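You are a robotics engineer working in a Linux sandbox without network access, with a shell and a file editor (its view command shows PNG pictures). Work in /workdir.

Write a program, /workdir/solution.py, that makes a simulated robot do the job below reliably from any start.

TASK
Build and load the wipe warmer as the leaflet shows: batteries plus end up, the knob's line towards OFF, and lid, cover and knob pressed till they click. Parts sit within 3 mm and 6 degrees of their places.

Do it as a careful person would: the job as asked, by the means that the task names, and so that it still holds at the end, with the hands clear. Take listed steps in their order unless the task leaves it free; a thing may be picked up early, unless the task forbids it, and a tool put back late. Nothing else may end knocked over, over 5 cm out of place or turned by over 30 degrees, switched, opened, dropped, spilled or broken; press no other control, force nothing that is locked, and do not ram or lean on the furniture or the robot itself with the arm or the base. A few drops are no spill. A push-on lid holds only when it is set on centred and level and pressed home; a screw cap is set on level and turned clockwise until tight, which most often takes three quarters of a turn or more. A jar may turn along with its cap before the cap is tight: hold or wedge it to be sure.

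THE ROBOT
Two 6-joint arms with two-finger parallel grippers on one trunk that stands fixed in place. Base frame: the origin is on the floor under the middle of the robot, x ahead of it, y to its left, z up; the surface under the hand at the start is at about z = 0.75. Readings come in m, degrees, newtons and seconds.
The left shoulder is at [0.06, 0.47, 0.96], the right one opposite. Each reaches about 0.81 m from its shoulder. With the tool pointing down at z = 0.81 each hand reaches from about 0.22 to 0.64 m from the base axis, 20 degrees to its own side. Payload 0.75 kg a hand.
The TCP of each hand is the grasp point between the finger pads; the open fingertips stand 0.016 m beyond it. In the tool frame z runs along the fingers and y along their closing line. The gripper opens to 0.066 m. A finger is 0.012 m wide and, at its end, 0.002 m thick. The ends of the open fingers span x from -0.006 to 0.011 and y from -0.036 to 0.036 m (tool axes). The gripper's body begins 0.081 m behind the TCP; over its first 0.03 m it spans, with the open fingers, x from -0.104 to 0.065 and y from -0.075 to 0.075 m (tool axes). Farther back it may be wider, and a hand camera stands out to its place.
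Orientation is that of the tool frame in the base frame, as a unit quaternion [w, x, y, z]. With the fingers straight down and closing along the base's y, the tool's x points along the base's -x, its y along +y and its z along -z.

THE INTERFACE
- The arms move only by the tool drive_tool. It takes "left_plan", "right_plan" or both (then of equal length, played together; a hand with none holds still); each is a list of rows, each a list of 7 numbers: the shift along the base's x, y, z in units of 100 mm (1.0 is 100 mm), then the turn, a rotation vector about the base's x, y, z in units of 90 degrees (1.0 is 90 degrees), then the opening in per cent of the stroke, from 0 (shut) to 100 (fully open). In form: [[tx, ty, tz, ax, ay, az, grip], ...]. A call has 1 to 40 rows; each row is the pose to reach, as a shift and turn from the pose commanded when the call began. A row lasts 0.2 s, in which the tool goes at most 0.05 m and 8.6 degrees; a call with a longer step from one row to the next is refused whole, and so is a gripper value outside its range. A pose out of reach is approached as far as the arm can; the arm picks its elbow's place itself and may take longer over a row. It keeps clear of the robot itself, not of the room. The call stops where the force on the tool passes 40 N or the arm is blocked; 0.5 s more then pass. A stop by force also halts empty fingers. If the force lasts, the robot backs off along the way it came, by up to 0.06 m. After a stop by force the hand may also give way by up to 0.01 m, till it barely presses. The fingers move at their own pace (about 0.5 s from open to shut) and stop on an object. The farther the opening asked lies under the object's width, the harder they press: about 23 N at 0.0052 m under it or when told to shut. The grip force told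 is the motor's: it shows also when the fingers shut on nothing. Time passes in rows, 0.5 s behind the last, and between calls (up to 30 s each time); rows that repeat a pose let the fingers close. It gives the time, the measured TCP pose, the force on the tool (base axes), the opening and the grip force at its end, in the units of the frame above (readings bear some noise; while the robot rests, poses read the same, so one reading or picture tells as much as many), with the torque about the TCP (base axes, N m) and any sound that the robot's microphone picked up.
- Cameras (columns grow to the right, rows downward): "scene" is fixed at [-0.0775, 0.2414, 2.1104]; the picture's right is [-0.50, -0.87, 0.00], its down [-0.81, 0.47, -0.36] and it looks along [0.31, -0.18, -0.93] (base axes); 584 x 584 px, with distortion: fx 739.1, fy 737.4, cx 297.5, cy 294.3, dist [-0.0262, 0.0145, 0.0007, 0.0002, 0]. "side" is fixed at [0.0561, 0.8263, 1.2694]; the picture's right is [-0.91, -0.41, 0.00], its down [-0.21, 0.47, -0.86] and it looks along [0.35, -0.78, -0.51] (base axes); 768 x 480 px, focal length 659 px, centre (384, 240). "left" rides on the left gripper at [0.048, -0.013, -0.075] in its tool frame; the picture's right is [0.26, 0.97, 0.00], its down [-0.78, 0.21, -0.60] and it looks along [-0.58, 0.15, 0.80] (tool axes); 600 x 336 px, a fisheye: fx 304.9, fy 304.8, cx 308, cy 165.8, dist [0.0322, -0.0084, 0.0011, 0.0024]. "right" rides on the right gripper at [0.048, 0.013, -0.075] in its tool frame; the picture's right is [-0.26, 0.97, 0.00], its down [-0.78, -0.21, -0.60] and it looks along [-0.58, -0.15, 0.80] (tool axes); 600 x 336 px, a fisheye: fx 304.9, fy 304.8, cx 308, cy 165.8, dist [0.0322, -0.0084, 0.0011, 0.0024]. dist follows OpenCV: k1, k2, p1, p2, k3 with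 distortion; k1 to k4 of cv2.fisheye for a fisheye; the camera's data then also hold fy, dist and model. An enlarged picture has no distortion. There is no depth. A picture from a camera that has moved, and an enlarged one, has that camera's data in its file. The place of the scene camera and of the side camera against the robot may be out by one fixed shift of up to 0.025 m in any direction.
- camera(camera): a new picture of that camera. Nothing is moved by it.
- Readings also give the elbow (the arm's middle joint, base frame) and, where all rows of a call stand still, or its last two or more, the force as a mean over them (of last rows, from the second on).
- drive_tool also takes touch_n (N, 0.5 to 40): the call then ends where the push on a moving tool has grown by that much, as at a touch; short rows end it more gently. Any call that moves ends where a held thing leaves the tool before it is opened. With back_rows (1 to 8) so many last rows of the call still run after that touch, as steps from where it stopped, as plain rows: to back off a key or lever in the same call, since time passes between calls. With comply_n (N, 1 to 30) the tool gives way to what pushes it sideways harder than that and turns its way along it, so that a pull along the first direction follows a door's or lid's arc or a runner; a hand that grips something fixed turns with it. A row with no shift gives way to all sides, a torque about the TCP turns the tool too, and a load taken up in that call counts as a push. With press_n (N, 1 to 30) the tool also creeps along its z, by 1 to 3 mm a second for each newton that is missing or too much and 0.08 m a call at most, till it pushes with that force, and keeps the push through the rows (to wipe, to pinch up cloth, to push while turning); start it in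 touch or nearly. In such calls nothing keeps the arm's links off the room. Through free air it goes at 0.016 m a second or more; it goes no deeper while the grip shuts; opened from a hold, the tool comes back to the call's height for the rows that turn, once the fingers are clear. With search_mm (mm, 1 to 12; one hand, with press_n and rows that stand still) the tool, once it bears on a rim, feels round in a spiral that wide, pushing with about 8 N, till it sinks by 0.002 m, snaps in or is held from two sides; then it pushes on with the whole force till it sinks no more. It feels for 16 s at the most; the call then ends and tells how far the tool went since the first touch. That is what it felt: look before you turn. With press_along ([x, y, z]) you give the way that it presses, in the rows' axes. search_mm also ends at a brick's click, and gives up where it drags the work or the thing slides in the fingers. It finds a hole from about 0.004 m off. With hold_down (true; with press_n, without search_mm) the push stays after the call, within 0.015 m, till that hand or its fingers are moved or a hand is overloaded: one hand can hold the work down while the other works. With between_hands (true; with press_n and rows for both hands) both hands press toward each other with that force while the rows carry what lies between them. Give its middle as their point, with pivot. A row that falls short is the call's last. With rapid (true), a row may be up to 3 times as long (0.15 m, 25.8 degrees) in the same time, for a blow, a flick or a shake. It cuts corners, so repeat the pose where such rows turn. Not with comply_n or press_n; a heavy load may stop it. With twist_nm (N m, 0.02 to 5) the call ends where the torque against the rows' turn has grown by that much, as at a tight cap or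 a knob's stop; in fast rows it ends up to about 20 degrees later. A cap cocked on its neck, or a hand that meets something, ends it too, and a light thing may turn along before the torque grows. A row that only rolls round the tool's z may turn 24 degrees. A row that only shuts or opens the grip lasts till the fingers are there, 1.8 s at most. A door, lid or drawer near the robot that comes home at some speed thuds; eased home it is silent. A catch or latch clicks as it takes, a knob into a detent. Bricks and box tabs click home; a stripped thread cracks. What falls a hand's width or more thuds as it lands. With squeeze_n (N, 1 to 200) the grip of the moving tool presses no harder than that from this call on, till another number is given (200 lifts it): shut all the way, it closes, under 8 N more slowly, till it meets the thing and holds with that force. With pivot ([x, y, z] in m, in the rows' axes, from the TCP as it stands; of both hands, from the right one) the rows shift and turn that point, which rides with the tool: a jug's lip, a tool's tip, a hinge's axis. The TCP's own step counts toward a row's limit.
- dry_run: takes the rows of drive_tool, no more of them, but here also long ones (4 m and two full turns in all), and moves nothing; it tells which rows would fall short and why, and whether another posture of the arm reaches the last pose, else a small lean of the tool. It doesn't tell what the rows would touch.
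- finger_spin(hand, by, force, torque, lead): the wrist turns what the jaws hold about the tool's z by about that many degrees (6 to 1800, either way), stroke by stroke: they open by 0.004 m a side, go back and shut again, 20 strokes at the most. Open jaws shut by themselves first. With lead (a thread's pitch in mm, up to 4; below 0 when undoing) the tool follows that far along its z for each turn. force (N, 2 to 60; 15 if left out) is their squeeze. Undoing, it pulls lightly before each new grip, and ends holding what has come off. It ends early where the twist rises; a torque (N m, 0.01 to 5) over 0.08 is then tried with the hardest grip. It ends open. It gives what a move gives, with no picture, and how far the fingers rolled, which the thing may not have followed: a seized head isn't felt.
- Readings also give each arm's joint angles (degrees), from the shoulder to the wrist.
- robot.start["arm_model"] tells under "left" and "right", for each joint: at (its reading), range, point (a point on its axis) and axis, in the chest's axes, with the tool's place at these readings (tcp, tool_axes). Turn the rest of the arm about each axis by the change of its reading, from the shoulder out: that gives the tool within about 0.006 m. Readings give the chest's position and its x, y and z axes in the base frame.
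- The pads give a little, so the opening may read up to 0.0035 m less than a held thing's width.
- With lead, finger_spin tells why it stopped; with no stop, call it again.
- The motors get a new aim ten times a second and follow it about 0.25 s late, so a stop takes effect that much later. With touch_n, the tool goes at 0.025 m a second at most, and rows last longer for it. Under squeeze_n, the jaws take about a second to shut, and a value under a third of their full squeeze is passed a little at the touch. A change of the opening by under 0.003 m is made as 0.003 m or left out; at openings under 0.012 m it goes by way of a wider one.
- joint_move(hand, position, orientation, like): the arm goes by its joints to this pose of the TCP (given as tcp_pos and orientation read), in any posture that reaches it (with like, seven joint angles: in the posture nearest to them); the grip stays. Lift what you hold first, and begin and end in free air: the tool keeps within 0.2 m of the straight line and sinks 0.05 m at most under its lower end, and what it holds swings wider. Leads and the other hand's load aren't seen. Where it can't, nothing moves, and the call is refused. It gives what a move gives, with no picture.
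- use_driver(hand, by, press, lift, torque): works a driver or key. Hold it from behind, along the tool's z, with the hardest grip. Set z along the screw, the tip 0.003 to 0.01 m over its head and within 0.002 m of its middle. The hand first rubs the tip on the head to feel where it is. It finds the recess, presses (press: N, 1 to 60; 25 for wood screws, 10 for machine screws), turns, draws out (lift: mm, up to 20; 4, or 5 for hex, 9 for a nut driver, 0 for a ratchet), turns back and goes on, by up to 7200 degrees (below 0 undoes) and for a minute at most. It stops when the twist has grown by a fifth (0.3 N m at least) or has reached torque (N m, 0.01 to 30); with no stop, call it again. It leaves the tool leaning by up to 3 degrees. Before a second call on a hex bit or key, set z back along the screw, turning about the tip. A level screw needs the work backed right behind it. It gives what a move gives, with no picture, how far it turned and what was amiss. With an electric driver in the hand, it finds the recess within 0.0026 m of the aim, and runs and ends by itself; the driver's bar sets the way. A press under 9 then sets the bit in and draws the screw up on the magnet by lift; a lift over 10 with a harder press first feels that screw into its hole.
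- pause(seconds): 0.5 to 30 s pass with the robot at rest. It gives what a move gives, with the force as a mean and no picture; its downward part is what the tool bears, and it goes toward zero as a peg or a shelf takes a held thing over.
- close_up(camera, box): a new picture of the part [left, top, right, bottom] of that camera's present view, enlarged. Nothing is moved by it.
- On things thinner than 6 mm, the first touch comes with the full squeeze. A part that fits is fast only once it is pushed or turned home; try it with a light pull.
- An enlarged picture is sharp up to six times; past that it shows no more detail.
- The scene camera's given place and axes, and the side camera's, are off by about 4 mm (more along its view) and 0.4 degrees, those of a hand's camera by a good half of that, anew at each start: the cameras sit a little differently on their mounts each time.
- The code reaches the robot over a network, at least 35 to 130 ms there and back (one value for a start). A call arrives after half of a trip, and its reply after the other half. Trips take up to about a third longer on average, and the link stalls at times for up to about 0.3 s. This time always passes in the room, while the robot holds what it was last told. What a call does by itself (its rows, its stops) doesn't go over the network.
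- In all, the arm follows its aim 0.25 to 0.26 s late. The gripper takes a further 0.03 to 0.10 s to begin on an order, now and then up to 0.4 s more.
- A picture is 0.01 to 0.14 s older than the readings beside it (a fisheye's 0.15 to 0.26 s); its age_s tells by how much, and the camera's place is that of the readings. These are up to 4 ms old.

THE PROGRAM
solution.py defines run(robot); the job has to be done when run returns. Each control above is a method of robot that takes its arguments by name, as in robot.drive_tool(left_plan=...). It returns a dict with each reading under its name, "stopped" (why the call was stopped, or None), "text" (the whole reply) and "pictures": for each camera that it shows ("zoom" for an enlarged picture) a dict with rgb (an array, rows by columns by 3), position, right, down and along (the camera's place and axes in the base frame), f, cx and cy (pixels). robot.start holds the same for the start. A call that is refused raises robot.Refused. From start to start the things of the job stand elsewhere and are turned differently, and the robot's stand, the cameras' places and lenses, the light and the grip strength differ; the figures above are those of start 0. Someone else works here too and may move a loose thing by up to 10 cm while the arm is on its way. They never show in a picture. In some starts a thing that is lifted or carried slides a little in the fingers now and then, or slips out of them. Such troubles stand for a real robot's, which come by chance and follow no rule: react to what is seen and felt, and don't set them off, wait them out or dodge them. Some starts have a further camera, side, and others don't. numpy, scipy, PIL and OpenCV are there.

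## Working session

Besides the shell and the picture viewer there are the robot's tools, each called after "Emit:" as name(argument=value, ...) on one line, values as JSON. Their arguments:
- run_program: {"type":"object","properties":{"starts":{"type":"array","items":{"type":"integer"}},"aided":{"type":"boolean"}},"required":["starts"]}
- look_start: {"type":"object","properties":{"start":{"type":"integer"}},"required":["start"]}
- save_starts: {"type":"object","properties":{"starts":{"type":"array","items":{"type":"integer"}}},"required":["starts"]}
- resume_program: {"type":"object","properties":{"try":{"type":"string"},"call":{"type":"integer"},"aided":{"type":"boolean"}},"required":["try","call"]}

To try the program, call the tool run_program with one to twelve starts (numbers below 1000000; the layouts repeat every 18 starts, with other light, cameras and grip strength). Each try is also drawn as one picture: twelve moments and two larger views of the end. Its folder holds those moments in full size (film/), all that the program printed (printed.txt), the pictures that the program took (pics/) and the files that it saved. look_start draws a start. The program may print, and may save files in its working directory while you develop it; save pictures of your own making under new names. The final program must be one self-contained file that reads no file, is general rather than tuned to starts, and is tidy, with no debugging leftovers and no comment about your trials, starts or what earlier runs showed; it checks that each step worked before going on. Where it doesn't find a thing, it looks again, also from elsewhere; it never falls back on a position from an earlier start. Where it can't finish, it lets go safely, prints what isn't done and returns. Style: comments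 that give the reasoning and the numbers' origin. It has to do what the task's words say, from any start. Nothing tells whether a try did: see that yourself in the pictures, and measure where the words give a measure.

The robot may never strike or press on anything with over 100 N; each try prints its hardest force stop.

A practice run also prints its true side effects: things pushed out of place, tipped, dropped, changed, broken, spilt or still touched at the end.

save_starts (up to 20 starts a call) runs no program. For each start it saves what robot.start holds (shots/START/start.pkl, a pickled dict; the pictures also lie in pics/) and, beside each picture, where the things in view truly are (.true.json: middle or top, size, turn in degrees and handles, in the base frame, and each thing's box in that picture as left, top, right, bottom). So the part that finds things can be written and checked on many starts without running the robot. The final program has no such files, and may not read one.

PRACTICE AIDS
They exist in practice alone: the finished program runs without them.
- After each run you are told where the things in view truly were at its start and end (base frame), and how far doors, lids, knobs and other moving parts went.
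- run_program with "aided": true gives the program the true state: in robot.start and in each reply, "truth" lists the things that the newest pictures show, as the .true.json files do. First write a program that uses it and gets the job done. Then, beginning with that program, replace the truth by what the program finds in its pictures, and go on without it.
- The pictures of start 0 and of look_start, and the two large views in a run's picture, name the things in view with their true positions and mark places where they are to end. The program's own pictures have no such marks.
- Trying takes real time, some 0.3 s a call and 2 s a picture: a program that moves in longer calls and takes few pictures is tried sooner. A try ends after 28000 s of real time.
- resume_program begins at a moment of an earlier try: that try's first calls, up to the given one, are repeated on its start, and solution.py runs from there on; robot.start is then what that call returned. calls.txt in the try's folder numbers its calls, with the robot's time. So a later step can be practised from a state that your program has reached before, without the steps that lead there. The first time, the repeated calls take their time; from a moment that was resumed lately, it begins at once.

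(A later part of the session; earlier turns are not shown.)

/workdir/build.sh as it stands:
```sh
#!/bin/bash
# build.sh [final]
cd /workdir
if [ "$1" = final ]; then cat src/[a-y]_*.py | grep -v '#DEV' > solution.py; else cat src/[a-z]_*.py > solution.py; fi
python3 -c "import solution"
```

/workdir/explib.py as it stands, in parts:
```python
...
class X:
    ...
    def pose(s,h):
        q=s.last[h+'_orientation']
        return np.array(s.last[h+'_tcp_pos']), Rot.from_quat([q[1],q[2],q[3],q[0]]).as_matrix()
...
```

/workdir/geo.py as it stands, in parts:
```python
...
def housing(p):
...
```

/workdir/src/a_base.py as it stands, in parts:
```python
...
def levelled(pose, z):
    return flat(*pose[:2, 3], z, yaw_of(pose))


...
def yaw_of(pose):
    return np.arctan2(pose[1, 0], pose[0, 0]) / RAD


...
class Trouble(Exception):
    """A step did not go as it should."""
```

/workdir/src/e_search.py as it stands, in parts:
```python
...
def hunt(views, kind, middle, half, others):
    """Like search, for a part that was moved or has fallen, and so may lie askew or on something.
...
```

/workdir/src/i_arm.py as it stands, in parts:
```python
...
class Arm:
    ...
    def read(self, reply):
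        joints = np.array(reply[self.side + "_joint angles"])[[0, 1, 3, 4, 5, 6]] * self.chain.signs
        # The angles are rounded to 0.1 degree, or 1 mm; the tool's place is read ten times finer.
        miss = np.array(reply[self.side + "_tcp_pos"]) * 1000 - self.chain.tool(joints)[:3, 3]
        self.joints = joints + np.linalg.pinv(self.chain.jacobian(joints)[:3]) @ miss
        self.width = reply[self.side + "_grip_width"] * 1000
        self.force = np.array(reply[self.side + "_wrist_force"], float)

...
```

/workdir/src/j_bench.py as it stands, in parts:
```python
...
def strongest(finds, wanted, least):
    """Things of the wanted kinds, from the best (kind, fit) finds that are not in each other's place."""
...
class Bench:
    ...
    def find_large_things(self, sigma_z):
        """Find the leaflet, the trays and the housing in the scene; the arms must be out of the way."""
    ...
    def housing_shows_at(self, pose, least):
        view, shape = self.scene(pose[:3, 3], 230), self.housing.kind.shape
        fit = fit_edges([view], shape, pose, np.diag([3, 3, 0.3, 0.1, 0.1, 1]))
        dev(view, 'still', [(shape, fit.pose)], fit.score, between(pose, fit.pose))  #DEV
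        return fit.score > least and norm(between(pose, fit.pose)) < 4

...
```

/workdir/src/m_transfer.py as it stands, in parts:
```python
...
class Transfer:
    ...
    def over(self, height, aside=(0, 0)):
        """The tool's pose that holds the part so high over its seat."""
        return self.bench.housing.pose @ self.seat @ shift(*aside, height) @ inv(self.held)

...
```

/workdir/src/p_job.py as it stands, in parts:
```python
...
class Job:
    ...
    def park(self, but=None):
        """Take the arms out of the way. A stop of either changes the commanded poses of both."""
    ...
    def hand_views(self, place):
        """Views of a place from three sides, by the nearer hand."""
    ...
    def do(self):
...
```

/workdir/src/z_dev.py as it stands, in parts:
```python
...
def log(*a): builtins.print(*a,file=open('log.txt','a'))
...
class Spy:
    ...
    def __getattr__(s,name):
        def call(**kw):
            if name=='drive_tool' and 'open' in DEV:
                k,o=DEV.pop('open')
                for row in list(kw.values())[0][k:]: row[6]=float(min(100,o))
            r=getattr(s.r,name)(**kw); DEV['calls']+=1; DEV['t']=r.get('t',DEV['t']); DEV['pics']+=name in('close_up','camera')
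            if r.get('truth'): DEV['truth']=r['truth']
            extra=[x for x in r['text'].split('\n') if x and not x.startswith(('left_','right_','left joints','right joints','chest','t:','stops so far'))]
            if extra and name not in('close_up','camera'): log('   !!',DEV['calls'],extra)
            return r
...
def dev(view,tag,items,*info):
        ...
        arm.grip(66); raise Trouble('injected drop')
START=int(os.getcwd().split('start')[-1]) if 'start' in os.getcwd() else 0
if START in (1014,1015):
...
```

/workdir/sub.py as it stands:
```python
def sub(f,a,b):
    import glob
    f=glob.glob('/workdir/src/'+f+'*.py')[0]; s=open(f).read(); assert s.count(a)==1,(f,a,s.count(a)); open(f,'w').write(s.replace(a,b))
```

```bash
cd /workdir && grep -E 'cant|held|=====|PRINT|!!' runs/026_start140/log.txt | head -12 | cut -c1-150; for s in 1014 1015; do echo; grep -E ' held |=====|PRINT' runs/026_start$s/log.txt | grep -A1 -E '=====|PRINT' | grep -v '^--' | cut -c1-110; done; grep -n '!!' runs/026_start1015/log.txt | cut -c1-260
```

```text
c50 120s ===== heater plate left 0.26 2.50 5
c53 134s cant 0.00 457.20
c59 145s v023 held 0.90 99.38 [ 0.3 -0.1 -0.6 0.1 0.4 -0.1] 4.60
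c61 147s v025 held 0.92 103.48 [ 0. 0.2 -0.6 -0.6 0.1 -0.1] 4.60
c79 174s ===== twin tub left 2.69 5.00 15.20
c81 185s cant 3.00 589.51
c87 196s v031 held 0.91 332.80 [ 0. 1.2 -0.4 -2.5 0. 0.1] 14.40
c89 198s v033 held 0.93 338.36 [-0. -0. -0. 0. 0. -0.] 14.40
c106 224s ===== wipe stack left 0.76 0.00 53
c108 229s cant 0.00 499.73
c115 240s v039 held 0.89 100.40 [ 0.1 0.1 -0.1 -0.1 -0.2 0. ] 51.80
c117 243s v041 held 0.90 101.44 [ 0. -0. -0. 0.1 0.1 0.1] 51.80

c60 133s ===== heater plate left 0.11 0.00 5
c69 153s v026 held 0.97 124.83 [-0.3 -0.1 3.6 -0.2 0. -0.4] 4.30
c86 179s ===== twin tub left 0.12 0.00 15.20
   !! 92 ['stopped in row 8 (left hand): the held thing left the tool; the commanded pose is now the measured 
PRINT Twin tub, attempt 1: stopped in row 8 (left hand): the held thing left the tool; the commanded pose is n
c108 236s ===== twin tub left 0.12 0.00 15.20
c116 282s v040 held 0.87 272.72 [ 0. 0.9 -0.5 -1.6 0. -0.1] 14.40
c136 313s ===== wipe stack left 0.78 0.00 53
c146 330s v048 held 0.82 93.70 [ 0.2 0.4 -0.7 -1.2 0.4 0.4] 53.30
c160 358s ===== wipe stack left 1.09 2.50 53
c168 375s v057 held 0.85 98.60 [-0.9 0.7 1.1 -0.8 -0.2 0.1] 52.20
c186 402s ===== press plate right 1.05 7.50 44
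c199 434s v065 held 0.77 126.79 [-1. 1.2 -1.2 -2.9 -0. 1.3] 44.10
c214 456s ===== press plate right 0.36 0.00 22
c222 475s v073 held 0.87 131.14 [ 0.3 -0.2 -1.8 2. -1.1 0.1] 21.40
c234 493s ===== lid right 0.30 2.50 12
c242 510s v081 held 0.91 224.42 [ 0.4 -0.5 -0.9 1.7 0.2 0.2] 11.30
c257 530s ===== battery right 0.32 0.00 26
c265 545s v091 held 0.82 78.86 [ 1.1 -1.1 -1.4 1.3 1.4 -0.4] 24.80
c280 568s ===== battery right 0.35 0.00 26
c288 583s v099 held 0.76 74.74 [-0. -0.2 -1.6 -0.1 0.5 -0.1] 24.80
c326 651s ===== battery cover right 0.24 0.00 43
c335 667s v111 held 0.80 75.01 [ 0.3 0. -0.8 2. 0.5 -0.1] 43.40
c350 688s ===== knob right 0.29 0.00 27
c358 704s v121 held 0.81 70.93 [-0.3 0.2 1. 1.4 0.9 2.5] 27.50
PRINT The wipe warmer is built and loaded.

c50 192s ===== heater plate left 0.32 7.50 5
c58 225s v022 held 0.97 124.95 [ 0.5 0.1 -0.4 -0.3 0.2 -0.4] 4.30
c105 370s ===== twin tub left 0.03 0.00 15.20
c113 415s v039 held 0.91 274.86 [-0.3 0.9 -0.3 -1.6 0.2 -0.5] 14.20
c164 584s ===== wipe stack left 0.72 0.00 53
c172 615s v059 held 0.92 87.73 [-0.1 1.7 -0.8 -3.9 0.2 -0.1] 52.50
c186 636s ===== wipe stack left 0.76 0.00 53
c195 654s v067 held 0.86 81.54 [ 0.1 1.5 -0.7 -3.5 0.2 0.1] 52.80
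c209 677s ===== press plate right 0.87 7.50 44
PRINT Press plate, attempt 1: the press plate is not where it was expected
c225 733s ===== press plate right 0.88 7.50 44
c233 762s v081 held 0.76 123.42 [-0.4 1.7 1.5 -2.1 -0. 0.6] 43.90
c292 857s ===== press plate right 0.24 0.00 22
   !! 301 ['head pan, tilt: [9.8, 51.8]', 'stopped in row 14 (right hand): the held thing left the tool; the c
PRINT Press plate, attempt 1: stopped in row 14 (right hand): the held thing left the tool; the commanded pose
c317 924s ===== press plate right 0.24 0.00 22
c325 952s v114 held 0.79 123.13 [ 0.1 -0.1 3.2 1. -1. 0.3] 21.50
c339 972s ===== lid right 0.12 0.00 12
c347 991s v122 held 0.90 226.94 [-0.1 -0.6 -0.3 1.5 -0.1 0.3] 11.20
c384 1098s ===== battery right 1.56 12.50 26
c392 1117s v140 held 0.87 88.34 [-0.6 0.1 -1.6 -0.1 -1.1 0.2] 24.80
c411 1147s ===== battery right 2.59 17.50 26
c420 1168s v148 held 0.92 95.27 [ 0.2 0.4 -0.2 -0.4 0.8 1.4] 24.80
c442 1208s ===== battery cover right 2.75 17.50 43
c450 1227s v159 held 0.94 82.21 [ 0.1 -0.4 -0.3 3.3 -0.1 -0.6] 42.60
c478 1268s ===== knob right 0.89 7.50 27
c489 1297s v169 held 0.92 75.65 [ 0.3 -0.2 0.8 1.3 1.3 1.9] 27.10
PRINT The wipe warmer is built and loaded.
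1:   !! 1 ['head pan, tilt: [9.8, 51.8]']
2:   !! 2 ['head pan, tilt: [9.8, 51.8]']
4:   !! 5 ['head pan, tilt: [9.8, 51.8]']
6:   !! 7 ['head pan, tilt: [9.8, 51.8]']
8:   !! 9 ['head pan, tilt: [9.8, 51.8]']
10:   !! 11 ['head pan, tilt: [9.8, 51.8]']
12:   !! 13 ['head pan, tilt: [9.8, 51.8]']
13:   !! 14 ['head pan, tilt: [9.8, 51.8]']
15:   !! 16 ['head pan, tilt: [9.8, 51.8]']
17:   !! 18 ['head pan, tilt: [9.8, 51.8]']
19:   !! 20 ['head pan, tilt: [9.8, 51.8]']
21:   !! 22 ['head pan, tilt: [9.8, 51.8]']
26:   !! 25 ['head pan, tilt: [9.8, 51.8]']
27:   !! 27 ['head pan, tilt: [9.8, 51.8]']
28:   !! 29 ['head pan, tilt: [9.8, 51.8]']
32:   !! 31 ['head pan, tilt: [9.8, 51.8]']
33:   !! 32 ['head pan, tilt: [9.8, 51.8]']
34:   !! 34 ['head pan, tilt: [9.8, 51.8]']
35:   !! 36 ['head pan, tilt: [9.8, 51.8]']
39:   !! 38 ['head pan, tilt: [9.8, 51.8]']
40:   !! 45 ['head pan, tilt: [9.8, 51.8]']
41:   !! 47 ['head pan, tilt: [9.8, 51.8]']
42:   !! 49 ['head pan, tilt: [9.8, 51.8]']
47:   !! 51 ['head pan, tilt: [9.8, 51.8]']
50:   !! 53 ['head pan, tilt: [9.8, 51.8]']
52:   !! 55 ['head pan, tilt: [9.8, 51.8]']
53:   !! 56 ['head pan, tilt: [9.8, 51.8]']
54:   !! 57 ['head pan, tilt: [9.8, 51.8]']
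57:   !! 59 ['head pan, tilt: [9.8, 51.8]']
60:   !! 61 ['head pan, tilt: [9.8, 51.8]']
61:   !! 62 ['head pan, tilt: [9.8, 51.8]']
62:   !! 63 ['head pan, tilt: [9.8, 51.8]']
63:   !! 64 ['head pan, tilt: [9.8, 51.8]']
65:   !! 65 ['head pan, tilt: [9.8, 51.8]']
67:   !! 66 ['head pan, tilt: [9.8, 51.8]']
69:   !! 67 ['head pan, tilt: [9.8, 51.8]']
71:   !! 68 ['head pan, tilt: [9.8, 51.8]']
73:   !! 69 ['head pan, tilt: [9.8, 51.8]']
74:   !! 70 ['head pan, tilt: [9.8, 51.8]']
75:   !! 71 ['head pan, tilt: [9.8, 51.8]']
76:   !! 72 ['head pan, tilt: [9.8, 51.8]']
77:   !! 73 ['head pan, tilt: [9.8, 51.8]']
79:   !! 74 ['head pan, tilt: [9.8, 51.8]']
80:   !! 75 ['head pan, tilt: [9.8, 51.8]']
81:   !! 76 ['head pan, tilt: [9.8, 51.8]']
84:   !! 78 ['head pan, tilt: [9.8, 51.8]']
87:   !! 80 ['head pan, tilt: [9.8, 51.8]']
88:   !! 82 ['head pan, tilt: [9.8, 51.8]']
89:   !! 84 ['head pan, tilt: [9.8, 51.8]']
93:   !! 86 ['head pan, tilt: [9.8, 51.8]']
94:   !! 87 ['head pan, tilt: [9.8, 51.8]']
95:   !! 89 ['head pan, tilt: [9.8, 51.8]']
96:   !! 91 ['head pan, tilt: [9.8, 51.8]']
100:   !! 93 ['head pan, tilt: [9.8, 51.8]']
101:   !! 100 ['head pan, tilt: [9.8, 51.8]']
102:   !! 102 ['head pan, tilt: [9.8, 51.8]']
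103:   !! 104 ['head pan, tilt: [9.8, 51.8]']
108:   !! 106 ['head pan, tilt: [9.8, 51.8]']
111:   !! 108 ['head pan, tilt: [9.8, 51.8]']
113:   !! 110 ['head pan, tilt: [9.8, 51.8]']
114:   !! 111 ['head pan, tilt: [9.8, 51.8]']
115:   !! 112 ['head pan, tilt: [9.8, 51.8]']
118:   !! 114 ['head pan, tilt: [9.8, 51.8]']
121:   !! 116 ['head pan, tilt: [9.8, 51.8]']
122:   !! 117 ['head pan, tilt: [9.8, 51.8]']
124:   !! 118 ['head pan, tilt: [9.8, 51.8]']
126:   !! 119 ['head pan, tilt: [9.8, 51.8]']
128:   !! 120 ['head pan, tilt: [9.8, 51.8]']
130:   !! 121 ['head pan, tilt: [9.8, 51.8]']
132:   !! 122 ['head pan, tilt: [9.8, 51.8]']
133:   !! 123 ['head pan, tilt: [9.8, 51.8]']
134:   !! 124 ['head pan, tilt: [9.8, 51.8]']
135:   !! 125 ['head pan, tilt: [9.8, 51.8]']
136:   !! 126 ['head pan, tilt: [9.8, 51.8]']
138:   !! 127 ['head pan, tilt: [9.8, 51.8]']
139:   !! 128 ['head pan, tilt: [9.8, 51.8]']
140:   !! 129 ['head pan, tilt: [9.8, 51.8]']
143:   !! 131 ['head pan, tilt: [9.8, 51.8]']
146:   !! 133 ['head pan, tilt: [9.8, 51.8]']
147:   !! 135 ['head pan, tilt: [9.8, 51.8]']
148:   !! 137 ['head pan, tilt: [9.8, 51.8]']
152:   !! 139 ['head pan, tilt: [9.8, 51.8]']
153:   !! 140 ['head pan, tilt: [9.8, 51.8]']
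154:   !! 142 ['head pan, tilt: [9.8, 51.8]']
155:   !! 144 ['head pan, tilt: [9.8, 51.8]']
159:   !! 146 ['head pan, tilt: [9.8, 51.8]']
160:   !! 153 ['head pan, tilt: [9.8, 51.8]']
161:   !! 155 ['head pan, tilt: [9.8, 51.8]']
162:   !! 157 ['head pan, tilt: [9.8, 51.8]']
166:   !! 159 ['head pan, tilt: [9.8, 51.8]']
167:   !! 161 ['head pan, tilt: [9.8, 51.8]']
168:   !! 163 ['head pan, tilt: [9.8, 51.8]']
173:   !! 165 ['head pan, tilt: [9.8, 51.8]']
176:   !! 167 ['head pan, tilt: [9.8, 51.8]']
178:   !! 169 ['head pan, tilt: [9.8, 51.8]']
179:   !! 170 ['head pan, tilt: [9.8, 51.8]']
180:   !! 171 ['head pan, tilt: [9.8, 51.8]']
183:   !! 173 ['head pan, tilt: [9.8, 51.8]']
186:   !! 175 ['head pan, tilt: [9.8, 51.8]']
187:   !! 176 ['head pan, tilt: [9.8, 51.8]']
189:   !! 177 ['head pan, tilt: [9.8, 51.8]']
191:   !! 178 ['head pan, tilt: [9.8, 51.8]']
192:   !! 179 ['head pan, tilt: [9.8, 51.8]']
193:   !! 180 ['head pan, tilt: [9.8, 51.8]']
194:   !! 181 ['head pan, tilt: [9.8, 51.8]']
195:   !! 182 ['head pan, tilt: [9.8, 51.8]']
197:   !! 183 ['head pan, tilt: [9.8, 51.8]']
198:   !! 184 ['head pan, tilt: [9.8, 51.8]']
199:   !! 185 ['head pan, tilt: [9.8, 51.8]']
203:   !! 187 ['head pan, tilt: [9.8, 51.8]']
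206:   !! 189 ['head pan, tilt: [9.8, 51.8]']
207:   !! 190 ['head pan, tilt: [9.8, 51.8]']
209:   !! 192 ['head pan, tilt: [9.8, 51.8]']
210:   !! 193 ['head pan, tilt: [9.8, 51.8]']
211:   !! 194 ['head pan, tilt: [9.8, 51.8]']
216:   !! 196 ['head pan, tilt: [9.8, 51.8]']
219:   !! 198 ['head pan, tilt: [9.8, 51.8]']
220:   !! 199 ['head pan, tilt: [9.8, 51.8]']
222:   !! 200 ['head pan, tilt: [9.8, 51.8]']
224:   !! 201 ['head pan, tilt: [9.8, 51.8]']
225:   !! 202 ['head pan, tilt: [9.8, 51.8]']
226:   !! 203 ['head pan, tilt: [9.8, 51.8]']
227:   !! 204 ['head pan, tilt: [9.8, 51.8]']
228:   !! 205 ['head pan, tilt: [9.8, 51.8]']
230:   !! 206 ['head pan, tilt: [9.8, 51.8]']
231:   !! 207 ['head pan, tilt: [9.8, 51.8]']
232:   !! 208 ['head pan, tilt: [9.8, 51.8]']
236:   !! 210 ['head pan, tilt: [9.8, 51.8]']
237:   !! 211 ['head pan, tilt: [9.8, 51.8]']
240:   !! 213 ['head pan, tilt: [9.8, 51.8]']
243:   !! 215 ['head pan, tilt: [9.8, 51.8]']
247:   !! 220 ['head pan, tilt: [9.8, 51.8]']
248:   !! 222 ['head pan, tilt: [9.8, 51.8]']
249:   !! 224 ['head pan, tilt: [9.8, 51.8]']
254:   !! 226 ['head pan, tilt: [9.8, 51.8]']
257:   !! 228 ['head pan, tilt: [9.8, 51.8]']
259:   !! 230 ['head pan, tilt: [9.8, 51.8]']
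260:   !! 231 ['head pan, tilt: [9.8, 51.8]']
261:   !! 232 ['head pan, tilt: [9.8, 51.8]']
266:   !! 234 ['head pan, tilt: [9.8, 51.8]']
271:   !! 236 ['head pan, tilt: [9.8, 51.8]']
272:   !! 237 ['head pan, tilt: [9.8, 51.8]']
273:   !! 238 ['head pan, tilt: [9.8, 51.8]']
274:   !! 239 ['head pan, tilt: [9.8, 51.8]']
275:   !! 240 ['head pan, tilt: [9.8, 51.8]']
276:   !! 241 ['head pan, tilt: [9.8, 51.8]']
278:   !! 242 ['head pan, tilt: [9.8, 51.8]']
280:   !! 243 ['head pan, tilt: [9.8, 51.8]']
281:   !! 244 ['head pan, tilt: [9.8, 51.8]']
282:   !! 245 ['head pan, tilt: [9.8, 51.8]']
283:   !! 246 ['head pan, tilt: [9.8, 51.8]']
284:   !! 247 ['head pan, tilt: [9.8, 51.8]']
288:   !! 249 ['head pan, tilt: [9.8, 51.8]']
289:   !! 250 ['head pan, tilt: [9.8, 51.8]']
291:   !! 252 ['head pan, tilt: [9.8, 51.8]']
293:   !! 254 ['head pan, tilt: [9.8, 51.8]']
294:   !! 255 ['head pan, tilt: [9.8, 51.8]']
297:   !! 257 ['head pan, tilt: [9.8, 51.8]']
300:   !! 259 ['head pan, tilt: [9.8, 51.8]']
303:   !! 261 ['head pan, tilt: [9.8, 51.8]']
306:   !! 263 ['head pan, tilt: [9.8, 51.8]']
309:   !! 265 ['head pan, tilt: [9.8, 51.8]']
312:   !! 267 ['head pan, tilt: [9.8, 51.8]']
315:   !! 269 ['head pan, tilt: [9.8, 51.8]']
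318:   !! 271 ['head pan, tilt: [9.8, 51.8]']
319:   !! 273 ['head pan, tilt: [9.8, 51.8]']
322:   !! 275 ['head pan, tilt: [9.8, 51.8]']
325:   !! 277 ['head pan, tilt: [9.8, 51.8]']
328:   !! 279 ['head pan, tilt: [9.8, 51.8]']
332:   !! 281 ['head pan, tilt: [9.8, 51.8]']
335:   !! 283 ['head pan, tilt: [9.8, 51.8]']
338:   !! 285 ['head pan, tilt: [9.8, 51.8]']
341:   !! 287 ['head pan, tilt: [9.8, 51.8]']
342:   !! 288 ['head pan, tilt: [9.8, 51.8]']
343:   !! 289 ['head pan, tilt: [9.8, 51.8]']
344:   !! 290 ['head pan, tilt: [9.8, 51.8]']
345:   !! 291 ['head pan, tilt: [9.8, 51.8]']
348:   !! 293 ['head pan, tilt: [9.8, 51.8]']
349:   !! 294 ['head pan, tilt: [9.8, 51.8]']
352:   !! 296 ['head pan, tilt: [9.8, 51.8]']
353:   !! 297 ['head pan, tilt: [9.8, 51.8]']
355:   !! 299 ['head pan, tilt: [9.8, 51.8]']
356:   !! 300 ['head pan, tilt: [9.8, 51.8]']
357:   !! 301 ['head pan, tilt: [9.8, 51.8]', 'stopped in row 14 (right hand): the held thing left the tool; the commanded pose is now the measured one']
359:   !! 302 ['head pan, tilt: [9.8, 51.8]']
360:   !! 303 ['head pan, tilt: [9.8, 51.8]']
361:   !! 304 ['head pan, tilt: [9.8, 51.8]']
362:   !! 305 ['head pan, tilt: [9.8, 51.8]']
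364:   !! 308 ['head pan, tilt: [9.8, 51.8]']
365:   !! 309 ['head pan, tilt: [9.8, 51.8]']
368:   !! 312 ['head pan, tilt: [9.8, 51.8]']
369:   !! 314 ['head pan, tilt: [9.8, 51.8]']
370:   !! 316 ['head pan, tilt: [9.8, 51.8]']
375:   !! 318 ['head pan, tilt: [9.8, 51.8]']
378:   !! 320 ['head pan, tilt: [9.8, 51.8]']
380:   !! 322 ['head pan, tilt: [9.8, 51.8]']
381:   !! 323 ['head pan, tilt: [9.8, 51.8]']
382:   !! 324 ['head pan, tilt: [9.8, 51.8]']
387:   !! 326 ['head pan, tilt: [9.8, 51.8]']
392:   !! 328 ['head pan, tilt: [9.8, 51.8]']
393:   !! 329 ['head pan, tilt: [9.8, 51.8]']
394:   !! 330 ['head pan, tilt: [9.8, 51.8]']
395:   !! 331 ['head pan, tilt: [9.8, 51.8]']
396:   !! 332 ['head pan, tilt: [9.8, 51.8]']
398:   !! 333 ['head pan, tilt: [9.8, 51.8]']
400:   !! 334 ['head pan, tilt: [9.8, 51.8]']
401:   !! 335 ['head pan, tilt: [9.8, 51.8]']
402:   !! 336 ['head pan, tilt: [9.8, 51.8]']
403:   !! 337 ['head pan, tilt: [9.8, 51.8]']
404:   !! 338 ['head pan, tilt: [9.8, 51.8]']
408:   !! 340 ['head pan, tilt: [9.8, 51.8]']
411:   !! 342 ['head pan, tilt: [9.8, 51.8]']
413:   !! 344 ['head pan, tilt: [9.8, 51.8]']
414:   !! 345 ['head pan, tilt: [9.8, 51.8]']
415:   !! 346 ['head pan, tilt: [9.8, 51.8]']
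421:   !! 348 ['head pan, tilt: [9.8, 51.8]']
427:   !! 350 ['head pan, tilt: [9.8, 51.8]']
428:   !! 351 ['head pan, tilt: [9.8, 51.8]']
430:   !! 352 ['head pan, tilt: [9.8, 51.8]']
435:   !! 354 ['head pan, tilt: [9.8, 51.8]']
437:   !! 355 ['head pan, tilt: [9.8, 51.8]']
439:   !! 356 ['head pan, tilt: [9.8, 51.8]', 'heard: snap']
441:   !! 357 ['head pan, tilt: [9.8, 51.8]']
442:   !! 358 ['head pan, tilt: [9.8, 51.8]']
443:   !! 359 ['head pan, tilt: [9.8, 51.8]']
444:   !! 360 ['head pan, tilt: [9.8, 51.8]']
445:   !! 361 ['head pan, tilt: [9.8, 51.8]']
448:   !! 363 ['head pan, tilt: [9.8, 51.8]']
451:   !! 366 ['head pan, tilt: [9.8, 51.8]']
452:   !! 368 ['head pan, tilt: [9.8, 51.8]']
453:   !! 370 ['head pan, tilt: [9.8, 51.8]']
458:   !! 372 ['head pan, tilt: [9.8, 51.8]']
461:   !! 374 ['head pan, tilt: [9.8, 51.8]']
463:   !! 376 ['head pan, tilt: [9.8, 51.8]']
464:   !! 377 ['head pan, tilt: [9.8, 51.8]']
468:   !! 379 ['head pan, tilt: [9.8, 51.8]']
469:   !! 380 ['head pan, tilt: [9.8, 51.8]']
470:   !! 381 ['head pan, tilt: [9.8, 51.8]']
471:   !! 382 ['head pan, tilt: [9.8, 51.8]']
472:   !! 383 ['head pan, tilt: [9.8, 51.8]']
473:   !! 384 ['head pan, tilt: [9.8, 51.8]']
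475:   !! 385 ['head pan, tilt: [9.8, 51.8]']
478:   !! 387 ['head pan, tilt: [9.8, 51.8]']
480:   !! 389 ['head pan, tilt: [9.8, 51.8]']
481:   !! 390 ['head pan, tilt: [9.8, 51.8]']
482:   !! 391 ['head pan, tilt: [9.8, 51.8]']
487:   !! 393 ['head pan, tilt: [9.8, 51.8]']
492:   !! 395 ['head pan, tilt: [9.8, 51.8]']
493:   !! 396 ['head pan, tilt: [9.8, 51.8]']
494:   !! 397 ['head pan, tilt: [9.8, 51.8]']
495:   !! 398 ['head pan, tilt: [9.8, 51.8]']
496:   !! 399 ['head pan, tilt: [9.8, 51.8]']
497:   !! 400 ['head pan, tilt: [9.8, 51.8]']
499:   !! 401 ['head pan, tilt: [9.8, 51.8]']
501:   !! 402 ['head pan, tilt: [9.8, 51.8]']
503:   !! 403 ['head pan, tilt: [9.8, 51.8]']
504:   !! 404 ['head pan, tilt: [9.8, 51.8]']
505:   !! 405 ['head pan, tilt: [9.8, 51.8]']
506:   !! 406 ['head pan, tilt: [9.8, 51.8]']
507:   !! 407 ['head pan, tilt: [9.8, 51.8]']
509:   !! 408 ['head pan, tilt: [9.8, 51.8]']
510:   !! 409 ['head pan, tilt: [9.8, 51.8]']
511:   !! 410 ['head pan, tilt: [9.8, 51.8]']
515:   !! 412 ['head pan, tilt: [9.8, 51.8]']
518:   !! 414 ['head pan, tilt: [9.8, 51.8]']
519:   !! 415 ['head pan, tilt: [9.8, 51.8]']
521:   !! 417 ['head pan, tilt: [9.8, 51.8]']
522:   !! 418 ['head pan, tilt: [9.8, 51.8]']
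523:   !! 419 ['head pan, tilt: [9.8, 51.8]']
526:   !! 421 ['head pan, tilt: [9.8, 51.8]']
531:   !! 423 ['head pan, tilt: [9.8, 51.8]']
532:   !! 424 ['head pan, tilt: [9.8, 51.8]']
533:   !! 425 ['head pan, tilt: [9.8, 51.8]']
534:   !! 426 ['head pan, tilt: [9.8, 51.8]']
535:   !! 427 ['head pan, tilt: [9.8, 51.8]']
536:   !! 428 ['head pan, tilt: [9.8, 51.8]']
538:   !! 429 ['head pan, tilt: [9.8, 51.8]']
540:   !! 430 ['head pan, tilt: [9.8, 51.8]']
542:   !! 431 ['head pan, tilt: [9.8, 51.8]']
543:   !! 432 ['head pan, tilt: [9.8, 51.8]']
544:   !! 433 ['head pan, tilt: [9.8, 51.8]']
545:   !! 434 ['head pan, tilt: [9.8, 51.8]']
546:   !! 435 ['head pan, tilt: [9.8, 51.8]']
548:   !! 436 ['head pan, tilt: [9.8, 51.8]']
549:   !! 437 ['head pan, tilt: [9.8, 51.8]']
550:   !! 438 ['head pan, tilt: [9.8, 51.8]']
554:   !! 440 ['head pan, tilt: [9.8, 51.8]']
555:   !! 441 ['head pan, tilt: [9.8, 51.8]']
559:   !! 443 ['head pan, tilt: [9.8, 51.8]']
562:   !! 445 ['head pan, tilt: [9.8, 51.8]']
564:   !! 447 ['head pan, tilt: [9.8, 51.8]']
565:   !! 448 ['head pan, tilt: [9.8, 51.8]']
566:   !! 449 ['head pan, tilt: [9.8, 51.8]']
569:   !! 451 ['head pan, tilt: [9.8, 51.8]']
572:   !! 453 ['head pan, tilt: [9.8, 51.8]']
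573:   !! 454 ['head pan, tilt: [9.8, 51.8]']
574:   !! 455 ['head pan, tilt: [9.8, 51.8]']
576:   !! 456 ['head pan, tilt: [9.8, 51.8]']
581:   !! 458 ['head pan, tilt: [9.8, 51.8]']
583:   !! 459 ['head pan, tilt: [9.8, 51.8]']
585:   !! 460 ['head pan, tilt: [9.8, 51.8]']
587:   !! 461 ['head pan, tilt: [9.8, 51.8]']
589:   !! 462 ['head pan, tilt: [9.8, 51.8]']
591:   !! 463 ['head pan, tilt: [9.8, 51.8]', 'stopped in row 3 (right hand): the force on the tool passed its limit at 44 N (the readings are from after the stop); the commanded pose is now the measured one']
592:   !! 464 ['head pan, tilt: [9.8, 51.8]']
593:   !! 465 ['head pan, tilt: [9.8, 51.8]']
594:   !! 466 ['head pan, tilt: [9.8, 51.8]']
595:   !! 467 ['head pan, tilt: [9.8, 51.8]']
596:   !! 468 ['head pan, tilt: [9.8, 51.8]']
598:   !! 469 ['head pan, tilt: [9.8, 51.8]']
600:   !! 470 ['head pan, tilt: [9.8, 51.8]']
602:   !! 471 ['head pan, tilt: [9.8, 51.8]']
604:   !! 472 ['head pan, tilt: [9.8, 51.8]']
606:   !! 473 ['head pan, tilt: [9.8, 51.8]']
608:   !! 474 ['head pan, tilt: [9.8, 51.8]', 'heard: snap']
610:   !! 475 ['head pan, tilt: [9.8, 51.8]']
611:   !! 476 ['head pan, tilt: [9.8, 51.8]']
612:   !! 477 ['head pan, tilt: [9.8, 51.8]']
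616:   !! 479 ['head pan, tilt: [9.8, 51.8]']
617:   !! 480 ['head pan, tilt: [9.8, 51.8]']
618:   !! 481 ['head pan, tilt: [9.8, 51.8]']
619:   !! 482 ['head pan, tilt: [9.8, 51.8]']
622:   !! 484 ['head pan, tilt: [9.8, 51.8]']
624:   !! 486 ['head pan, tilt: [9.8, 51.8]']
625:   !! 487 ['head pan, tilt: [9.8, 51.8]']
626:   !! 488 ['head pan, tilt: [9.8, 51.8]']
629:   !! 490 ['head pan, tilt: [9.8, 51.8]']
632:   !! 492 ['head pan, tilt: [9.8, 51.8]']
633:   !! 493 ['head pan, tilt: [9.8, 51.8]']
634:   !! 494 ['head pan, tilt: [9.8, 51.8]']
635:   !! 495 ['head pan, tilt: [9.8, 51.8]']
637:   !! 496 ['head pan, tilt: [9.8, 51.8]']
642:   !! 498 ['head pan, tilt: [9.8, 51.8]']
647:   !! 500 ['head pan, tilt: [9.8, 51.8]']
652:   !! 502 ['head pan, tilt: [9.8, 51.8]', 'heard: snap']
654:   !! 503 ['head pan, tilt: [9.8, 51.8]']
655:   !! 504 ['head pan, tilt: [9.8, 51.8]']
656:   !! 505 ['head pan, tilt: [9.8, 51.8]']
657:   !! 506 ['head pan, tilt: [9.8, 51.8]']
658:   !! 507 ['head pan, tilt: [9.8, 51.8]']
661:   !! 509 ['head pan, tilt: [9.8, 51.8]']
```

```bash
cd /workdir && sed -i "s/'chest','t:',/'chest','t:','head pan',/" src/z_dev.py && python3 - <<'E'
s=open('src/z_dev.py').read(); open('src/z_dev.py','w').write(s[:s.index('START=int(')])
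E
grep -l 'head pan' runs/02[2-5]*/log.txt | wc -l; sed -n '575,616p' runs/026_start1015/log.txt | grep -v "51.8]'\]" | cut -c1-150; echo; sed -n '257,346p' runs/026_start1015/log.txt | grep -E 'hop|down|push|held|sits' | cut -c1-170
```

```text
1
c455 1235s hop 0 [ 0.4 -0.2 -5.3] [-1.4 -2.1 2.7] T[ 74.6 18.9 65. -180. 2. ]
c456 1236s down 0.74 [-4.6 -4.4 2.1] T[ 74.8 19.9 65. -180. 2. ]
c457 1236s v163 held 0.96 82.33 [ 0.1 -0.2 0.1 0. 0.4 0.2] 42.20
c457 1236s v164 hous 0.90 166.89 [ 0.1 0.1 0.3 0.1 -0.1 0. ]
c457 1236s trim [0. 0.4 0.4 0.5 0. 0. ] T[ 74.8 19.9 65. -180. 2. ]
c458 1238s push 10 [-2.3 -0.5 8.9] 42.20
c459 1240s push 16 [-1.6 1.5 13.8] 41.90
c460 1241s push 22 [ 1.7 6.4 22.7] 42.20
c461 1243s push 27 [-1.2 2.9 23.8] 42.60
c462 1244s push 32 [ 4.3 7.5 35. ] 42.60
   !! 463 ['head pan, tilt: [9.8, 51.8]', 'stopped in row 3 (right hand): the force on the tool passed its limit at 44 N (the readings are from after 
c468 1254s tamp 9.91 [-4.3 -3.8 0.2] T[ 74.8 19.9 65. -180. 0. ]
c469 1255s push 10 [-0.2 0. 1.5] 0.00
c470 1257s push 16 [1.2 1.2 2.1] 0.00
c471 1258s push 22 [ 6.1 9.5 13.5] 0.00
c472 1260s push 27 [ 2.4 5.4 16.9] 0.00
c473 1262s push 32 [ 3.8 8.4 20.5] 0.00
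   !! 474 ['head pan, tilt: [9.8, 51.8]', 'heard: snap']
c474 1263s push 36 [ 1.2 3.8 22.7] 0.00
c478 1268s v165 hous 0.89 263.44 [-0.7 0.3 0.5 0.1 -0.3 -0.1]
c478 1268s v166 sits 0.99 103.80 [ 0.2 0.7 -2.1 -0.8 -0.2 0.1] T[ 75. 20.9 64. -180. 0. ]
c478 1268s ===== knob right 0.89 7.50 27

c233 762s v081 held 0.76 123.42 [-0.4 1.7 1.5 -2.1 -0. 0.6] 43.90
c235 766s v083 held 0.78 126.62 [ 0.2 -0. -0.6 -0.7 -0. 0. ] 43.90
c241 776s hop 0 [-0.3 1.1 -6.4] [0.8 0.4 0.4] T[ -74.3 -0. 47. -179. 2. ]
c242 778s down -0.49 [-1.1 -0.7 3.6] T[ -72.5 -1.3 46. -179. 0. ]
c248 785s v086 sits 0.96 145.36 [ 0.7 -1.3 0.6 -0.3 0.6 0.7] T[ -73.8 -0.9 46. -179. 0. ]
```

```bash
cd /workdir && cat src/l_calibrate.py; grep -h findh runs/02[2-6]*/log.txt | sed 's/.*\[//; s/,.*//' | sort -n | head -5; ./build.sh final; awk 'length>120{print FILENAME": "FNR": "length}' solution.py; python3 -m pyflakes solution.py 2>&1 | head; ./build.sh
```

```text
# ----------------------------------------------------------------------------
# Calibration. The hands truly lie up to 6 degrees from where they are read,
# differently at each start. One offset for each joint explains that to about
# 0.3 mm, and a few views of the housing from different postures give them.
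# ----------------------------------------------------------------------------

# Distance, spin, sway and least lean of the views; the last two are spares.
CALIBRATION_VIEWS = ((260, 0, 0, 0), (230, 65, 12, 0), (250, 10, 0, 28), (210, -65, -12, 0),
                     (280, -25, 8, 12), (240, 30, -8, 16))


def viewpoint(arm, target, distance, spin=0.0, sway=0.0, least_lean=0):
    """A pose from which the hand camera sees the target clear of the fingers."""
    out = target - arm.chain.shoulder
    for lean in range(least_lean, 56, 4):
        pose = (flat(*target, np.arctan2(out[1], out[0]) / RAD) @ turn(y=-lean) @ turn(x=sway)
                @ DOWN @ turn(z=spin) @ shift(*-arm.mount[:3, 3]) @ shift(0.1 * distance, 0, -distance))
        if norm(arm.chain.wrist(pose)) < EASY_STRETCH:
            break
    return arm.chain.within_reach(pose)


class Calibration:
    def __init__(self, bench, arms):
        self.bench, self.arms = bench, arms
        self.surveyed = levelled(bench.housing.pose, TABLE_HEIGHT)
        self.sightings = []       # arm, joint readings, the camera's pose as it was believed, and fit
        self.worst = 0.0          # the largest miss left, in standard deviations

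    def measure(self, arm):
        housing, shape = self.bench.housing, self.bench.housing.kind.shape
        fingers, seen = [], 0
        for posture in CALIBRATION_VIEWS:
            arm.travel(viewpoint(arm, apply(housing.pose, RIM_Z * UP), *posture), self.bench.clear)
            view = arm.look()
            fingers.append(self.find_fingers(arm, view))
            best = max(fit.score for fit in fingers)
            shifts = [between(np.eye(4), fit.pose) for fit in fingers if fit.score > best - 0.12]
            arm.mount = inv(moved(np.eye(4), np.median(shifts, axis=0))) @ arm.given_mount
            errors = spread((8, 8, 6, 2, 2, 2) if seen else (20, 20, 8, 4, 4, 4), view.pose, housing.pose)
            fit = best_fit([view], shape, housing.pose, errors, tries=40, reaches=(24, 12, 6, 3))
            dev(view, 'cal', [(shape, fit.pose)], fit.score, fit.support, fingers[-1].pose[:3, 3], fingers[-1].score)  #DEV
            if fit.score > 0.7:
                self.sightings.append((arm, arm.joints, view.pose, fit))
                self.adjust()
                seen += 1
            if seen == 4:
                return
        raise Trouble(f"the {arm.side} hand's camera did not find the housing")

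    @staticmethod
    def find_fingers(arm, view):
        """Fit the open fingers. How far they seem out of place tells how the camera sits on its mount."""
        bare = copy.copy(view)
        bare.free, bare.pose = np.full_like(view.free, 255), arm.given_mount
        errors = np.diag([2.5, 2.5, 3, 0.2, 0.2, 0.2])
        return best_fit([bare], finger_shape(arm.width), np.eye(4), errors, tries=40, reaches=(20, 12, 6, 3))

    def adjust(self):
        """Find the joint offsets and the housing's pose that explain all sightings best."""
        sigma = np.array([1, 1, 1.5, 4, 3, 4] * 2 + [20, 20, 2, 1])
        floor = np.diag([0.3, 0.3, 0.4, 0.12, 0.12, 0.12]) ** 2      # no fit is better than the shapes
        scales = [np.linalg.cholesky(np.linalg.inv(np.linalg.inv(fit.information + 1e-4 * np.eye(6)) + floor)).T
                  for *_, fit in self.sightings]

        def unpack(values):
            values = values * sigma
            housing = moved(self.surveyed, np.insert(values[12:], 3, (0, 0)))
            return dict(zip(self.arms, (values[:6], values[6:12]))), housing

        def misses(values):
            offsets, housing = unpack(values)
            rows = [values]
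            for scale, (arm, joints, believed, fit) in zip(scales, self.sightings):
                camera = arm.chain.tool(joints + offsets[arm]) @ arm.mount
                rows.append(scale @ between(fit.pose, believed @ inv(camera) @ housing))
            return np.concatenate(rows)

        result = least_squares(misses, np.zeros(len(sigma)), max_nfev=8)
        offsets, self.bench.housing.pose = unpack(result.x)
        for arm in self.arms:
            arm.offsets = offsets[arm]
        self.worst = norm(result.fun[len(sigma):].reshape(-1, 6)).max()
0.84
0.84
0.85
0.85
0.86
python3.13: No module named pyflakes
```

```bash
cd /workdir && python3 - <<'E'
from sub import sub
sub('j_','''        """Find the leaflet, the trays and the housing in the scene; the arms must be out of the way."""
''','''        """With the arms out of the way, find the leaflet and the trays in the scene; true if the housing too."""
''')
sub('j_','''                self.housing.pose = found.pose
                return
        # A fallen part may cover many of its edges.
        if not self.housing_shows_at(self.housing.pose, 0.45):
            raise Trouble("the housing was not found")
''','''                self.housing.pose = found.pose
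                return True
        return False
''')
sub('p_','''        bench.find_large_things(sigma_z=10)
        before = bench.housing.pose
''','''        in_scene = bench.find_large_things(sigma_z=10)
        if not in_scene:
            self.hunt_for_housing()
        before = bench.housing.pose
''')
sub('p_','''or not bench.housing_shows_at(before, 0.7):''','''or in_scene and not bench.housing_shows_at(before, 0.7):''')
sub('p_','''        error = by_hands[:3, 3] - before[:3, 3]
''','''        error = by_hands[:3, 3] - before[:3, 3] if in_scene else np.zeros(3)
''')
sub('p_','''    # -- Finding the parts ---------------------------------------------------
''','''    # -- Finding things ------------------------------------------------------
''')
sub('p_','''    def likely_places(self, kind):''','''    def hunt_for_housing(self):
        """The scene does not show the housing, so the hands look for it, where it was and then all over."""
        bench, kind = self.bench, self.bench.housing.kind
        places = [bench.table.pose[:3, 3] + (x, y, 0) for y in (0, -200, 200) for x in (-120, 80)]
        for place in [bench.housing.pose[:3, 3]] + places:
            # Each view is judged alone, for before the calibration they do not agree.
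            finds = [(kind, fit) for view in self.hand_views(place)
                     for fit in hunt([view], kind, place, 150, ()) if fit.support > 200]
            for found in strongest(finds, [kind], 0.7):
                bench.housing.pose = levelled(found.pose, bench.level)
                self.park()
                return
        raise Trouble("the housing was not found")

    def likely_places(self, kind):''')
sub('p_','''        if attempt:
            bench.find_large_things(sigma_z=1.5)
''','''        # A fallen part may cover many of the housing's edges; where it was a moment ago, fewer will do.
        if attempt and not (bench.find_large_things(sigma_z=1.5) or bench.housing_shows_at(bench.housing.pose, 0.45)):
            self.hunt_for_housing()
''')
sub('i_','''            if enough():
                break
            try:''','''            if enough() or self.force[2] > MOST_PUSH:
                break
            try:''')
sub('i_','''ROW_MM, ROW_DEGREES =''','''MOST_PUSH = 33.0                   # N as read; one more stage would run into the robot's stop at 40
ROW_MM, ROW_DEGREES =''')
E
cat >> src/z_dev.py <<'E'
START=int(os.getcwd().split('start')[-1]) if 'start' in os.getcwd() else 0
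if START in (1020,1021):
    _flt=Bench.find_large_things
    def flt(s,sigma_z):
        p=s.housing.pose; _flt(s,sigma_z); log('scene',s.housing.pose[:3,3],yaw_of(s.housing.pose)); s.housing.pose=p; return False
    Bench.find_large_things=flt; Bench.housing_shows_at=lambda *a:False
    _hh=Job.hunt_for_housing
    def hh(s):
        _hh(s); dev(None,'hands',None,s.bench.housing.pose[:3,3],yaw_of(s.bench.housing.pose))
    Job.hunt_for_housing=hh
E
./build.sh
```

```text
(no output)
```

Emit:
run_program(starts=[1020,1021], aided=true)

```text
start 1020: the program ran to its end; ended at 715 s after 342 calls; force stops 0; side effects: none; picture: runs/027_start1020/film.png
truly, at the start (base frame, m): warmer housing middle [0.449, 0.006, 0.788], turned -25.0 degrees; heater plate middle [0.431, 0.318, 0.767], turned -98.0 degrees; twin tub middle [0.57, 0.299, 0.776], turned -98.0 degrees; wipe stack middle [0.413, 0.187, 0.769], turned -98.0 degrees; press plate middle [0.303, -0.454, 0.761], turned -101.0 degrees; wipe stack middle [0.552, 0.168, 0.769], turned -98.0 degrees; press plate middle [0.44, -0.481, 0.761], turned -101.0 degrees; battery middle [0.304, -0.263, 0.779], turned -101.0 degrees; battery middle [0.368, -0.275, 0.779], turned -101.0 degrees; warmer lid middle [0.468, -0.348, 0.77], turned -101.0 degrees; battery cover middle [0.322, -0.33, 0.764], turned -101.0 degrees; heat knob middle [0.31, -0.392, 0.763], turned -101.0 degrees; parts tray middle [0.388, -0.381, 0.757], turned -101.0 degrees; parts tray middle [0.494, 0.259, 0.757], turned -98.0 degrees; wipe warmer leaflet middle [0.7, -0.073, 0.883], turned -98.0 degrees; wet wipe middle [0.684, -0.359, 0.759], its own corners [[0.698, -0.342, 0.756], [0.736, -0.324, 0.753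], [0.629, -0.399, 0.772], [0.636, -0.412, 0.75]], 27% lying open
truly, at the end (base frame, m): warmer housing middle [0.404, -0.061, 0.788], turned -11.0 degrees; heater plate middle [0.367, -0.054, 0.771], turned 169.0 degrees; twin tub middle [0.366, -0.053, 0.784], turned 169.0 degrees; wipe stack middle [0.332, -0.046, 0.781], turned 168.0 degrees; press plate middle [0.402, -0.059, 0.803], turned -11.0 degrees; wipe stack middle [0.4, -0.059, 0.781], turned 169.0 degrees; press plate middle [0.332, -0.047, 0.803], turned -11.0 degrees; battery middle [0.478, -0.07, 0.803], turned -92.0 degrees; battery middle [0.483, -0.041, 0.803], turned -92.0 degrees; warmer lid middle [0.366, -0.054, 0.824], turned -11.0 degrees; battery cover middle [0.481, -0.056, 0.824], turned -11.0 degrees; heat knob middle [0.47, -0.111, 0.823], turned -11.0 degrees
truly, parts that move: cream bottle lid turns from 0 (shut) to 150 (open) degrees: -0 at the start, -0 to -0 on the way, -0 at the end; navy bottle lid turns from 0 (shut) to 150 (open) degrees: -0 at the start, -0 to -0 on the way, -0 at the end
solution.py:669: RuntimeWarning: divide by zero encountered in divide
  return sample(image, np.float32(view.centre) + np.float32(view.f) * points[..., :2] / points[..., 2:])
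The wipe warmer is built and loaded.

start 1021: the program ran to its end; ended at 1025 s after 422 calls; force stops 0; side effects: none; picture: runs/027_start1021/film.png
truly, at the start (base frame, m): warmer housing middle [0.404, -0.032, 0.788], turned -94.0 degrees; heater plate middle [0.401, 0.319, 0.767], turned -95.0 degrees; twin tub middle [0.54, 0.305, 0.776], turned -95.0 degrees; wipe stack middle [0.389, 0.187, 0.769], turned -95.0 degrees; press plate middle [0.303, -0.428, 0.761], turned -98.0 degrees; wipe stack middle [0.528, 0.174, 0.769], turned -95.0 degrees; press plate middle [0.442, -0.447, 0.761], turned -98.0 degrees; battery middle [0.295, -0.237, 0.779], turned -98.0 degrees; battery middle [0.359, -0.246, 0.779], turned -98.0 degrees; warmer lid middle [0.463, -0.313, 0.77], turned -98.0 degrees; battery cover middle [0.316, -0.302, 0.764], turned -98.0 degrees; heat knob middle [0.307, -0.365, 0.763], turned -98.0 degrees; parts tray middle [0.385, -0.35, 0.757], turned -98.0 degrees; parts tray middle [0.466, 0.262, 0.757], turned -95.0 degrees
truly, at the end (base frame, m): warmer housing middle [0.404, -0.032, 0.788], turned -94.0 degrees; heater plate middle [0.407, 0.006, 0.771], turned -94.0 degrees; twin tub middle [0.406, 0.006, 0.784], turned -94.0 degrees; wipe stack middle [0.41, 0.04, 0.781], turned -94.0 degrees; press plate middle [0.403, -0.028, 0.803], turned -95.0 degrees; wipe stack middle [0.403, -0.028, 0.781], turned -95.0 degrees; press plate middle [0.408, 0.042, 0.803], turned -95.0 degrees; battery middle [0.433, -0.11, 0.803], turned -110.0 degrees; battery middle [0.403, -0.107, 0.803], turned -88.0 degrees; warmer lid middle [0.406, 0.006, 0.824], turned -94.0 degrees; battery cover middle [0.418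, -0.108, 0.824], turned 85.0 degrees; heat knob middle [0.362, -0.104, 0.823], turned -94.0 degrees
truly, parts that move: yellow bottle lid turns from 0 (shut) to 150 (open) degrees: -0 at the start, -0 to -0 on the way, -0 at the end; navy bottle lid turns from 0 (shut) to 150 (open) degrees: -0 at the start, -0 to -0 on the way, -0 at the end
Wipe stack, attempt 1: the wipe stack is not where it was expected
Press plate, attempt 1: the press plate is not where it was expected
solution.py:669: RuntimeWarning: divide by zero encountered in divide
  return sample(image, np.float32(view.centre) + np.float32(view.f) * points[..., :2] / points[..., 2:])
Battery, attempt 1: the battery is not where it was expected
The wipe warmer is built and loaded.
```

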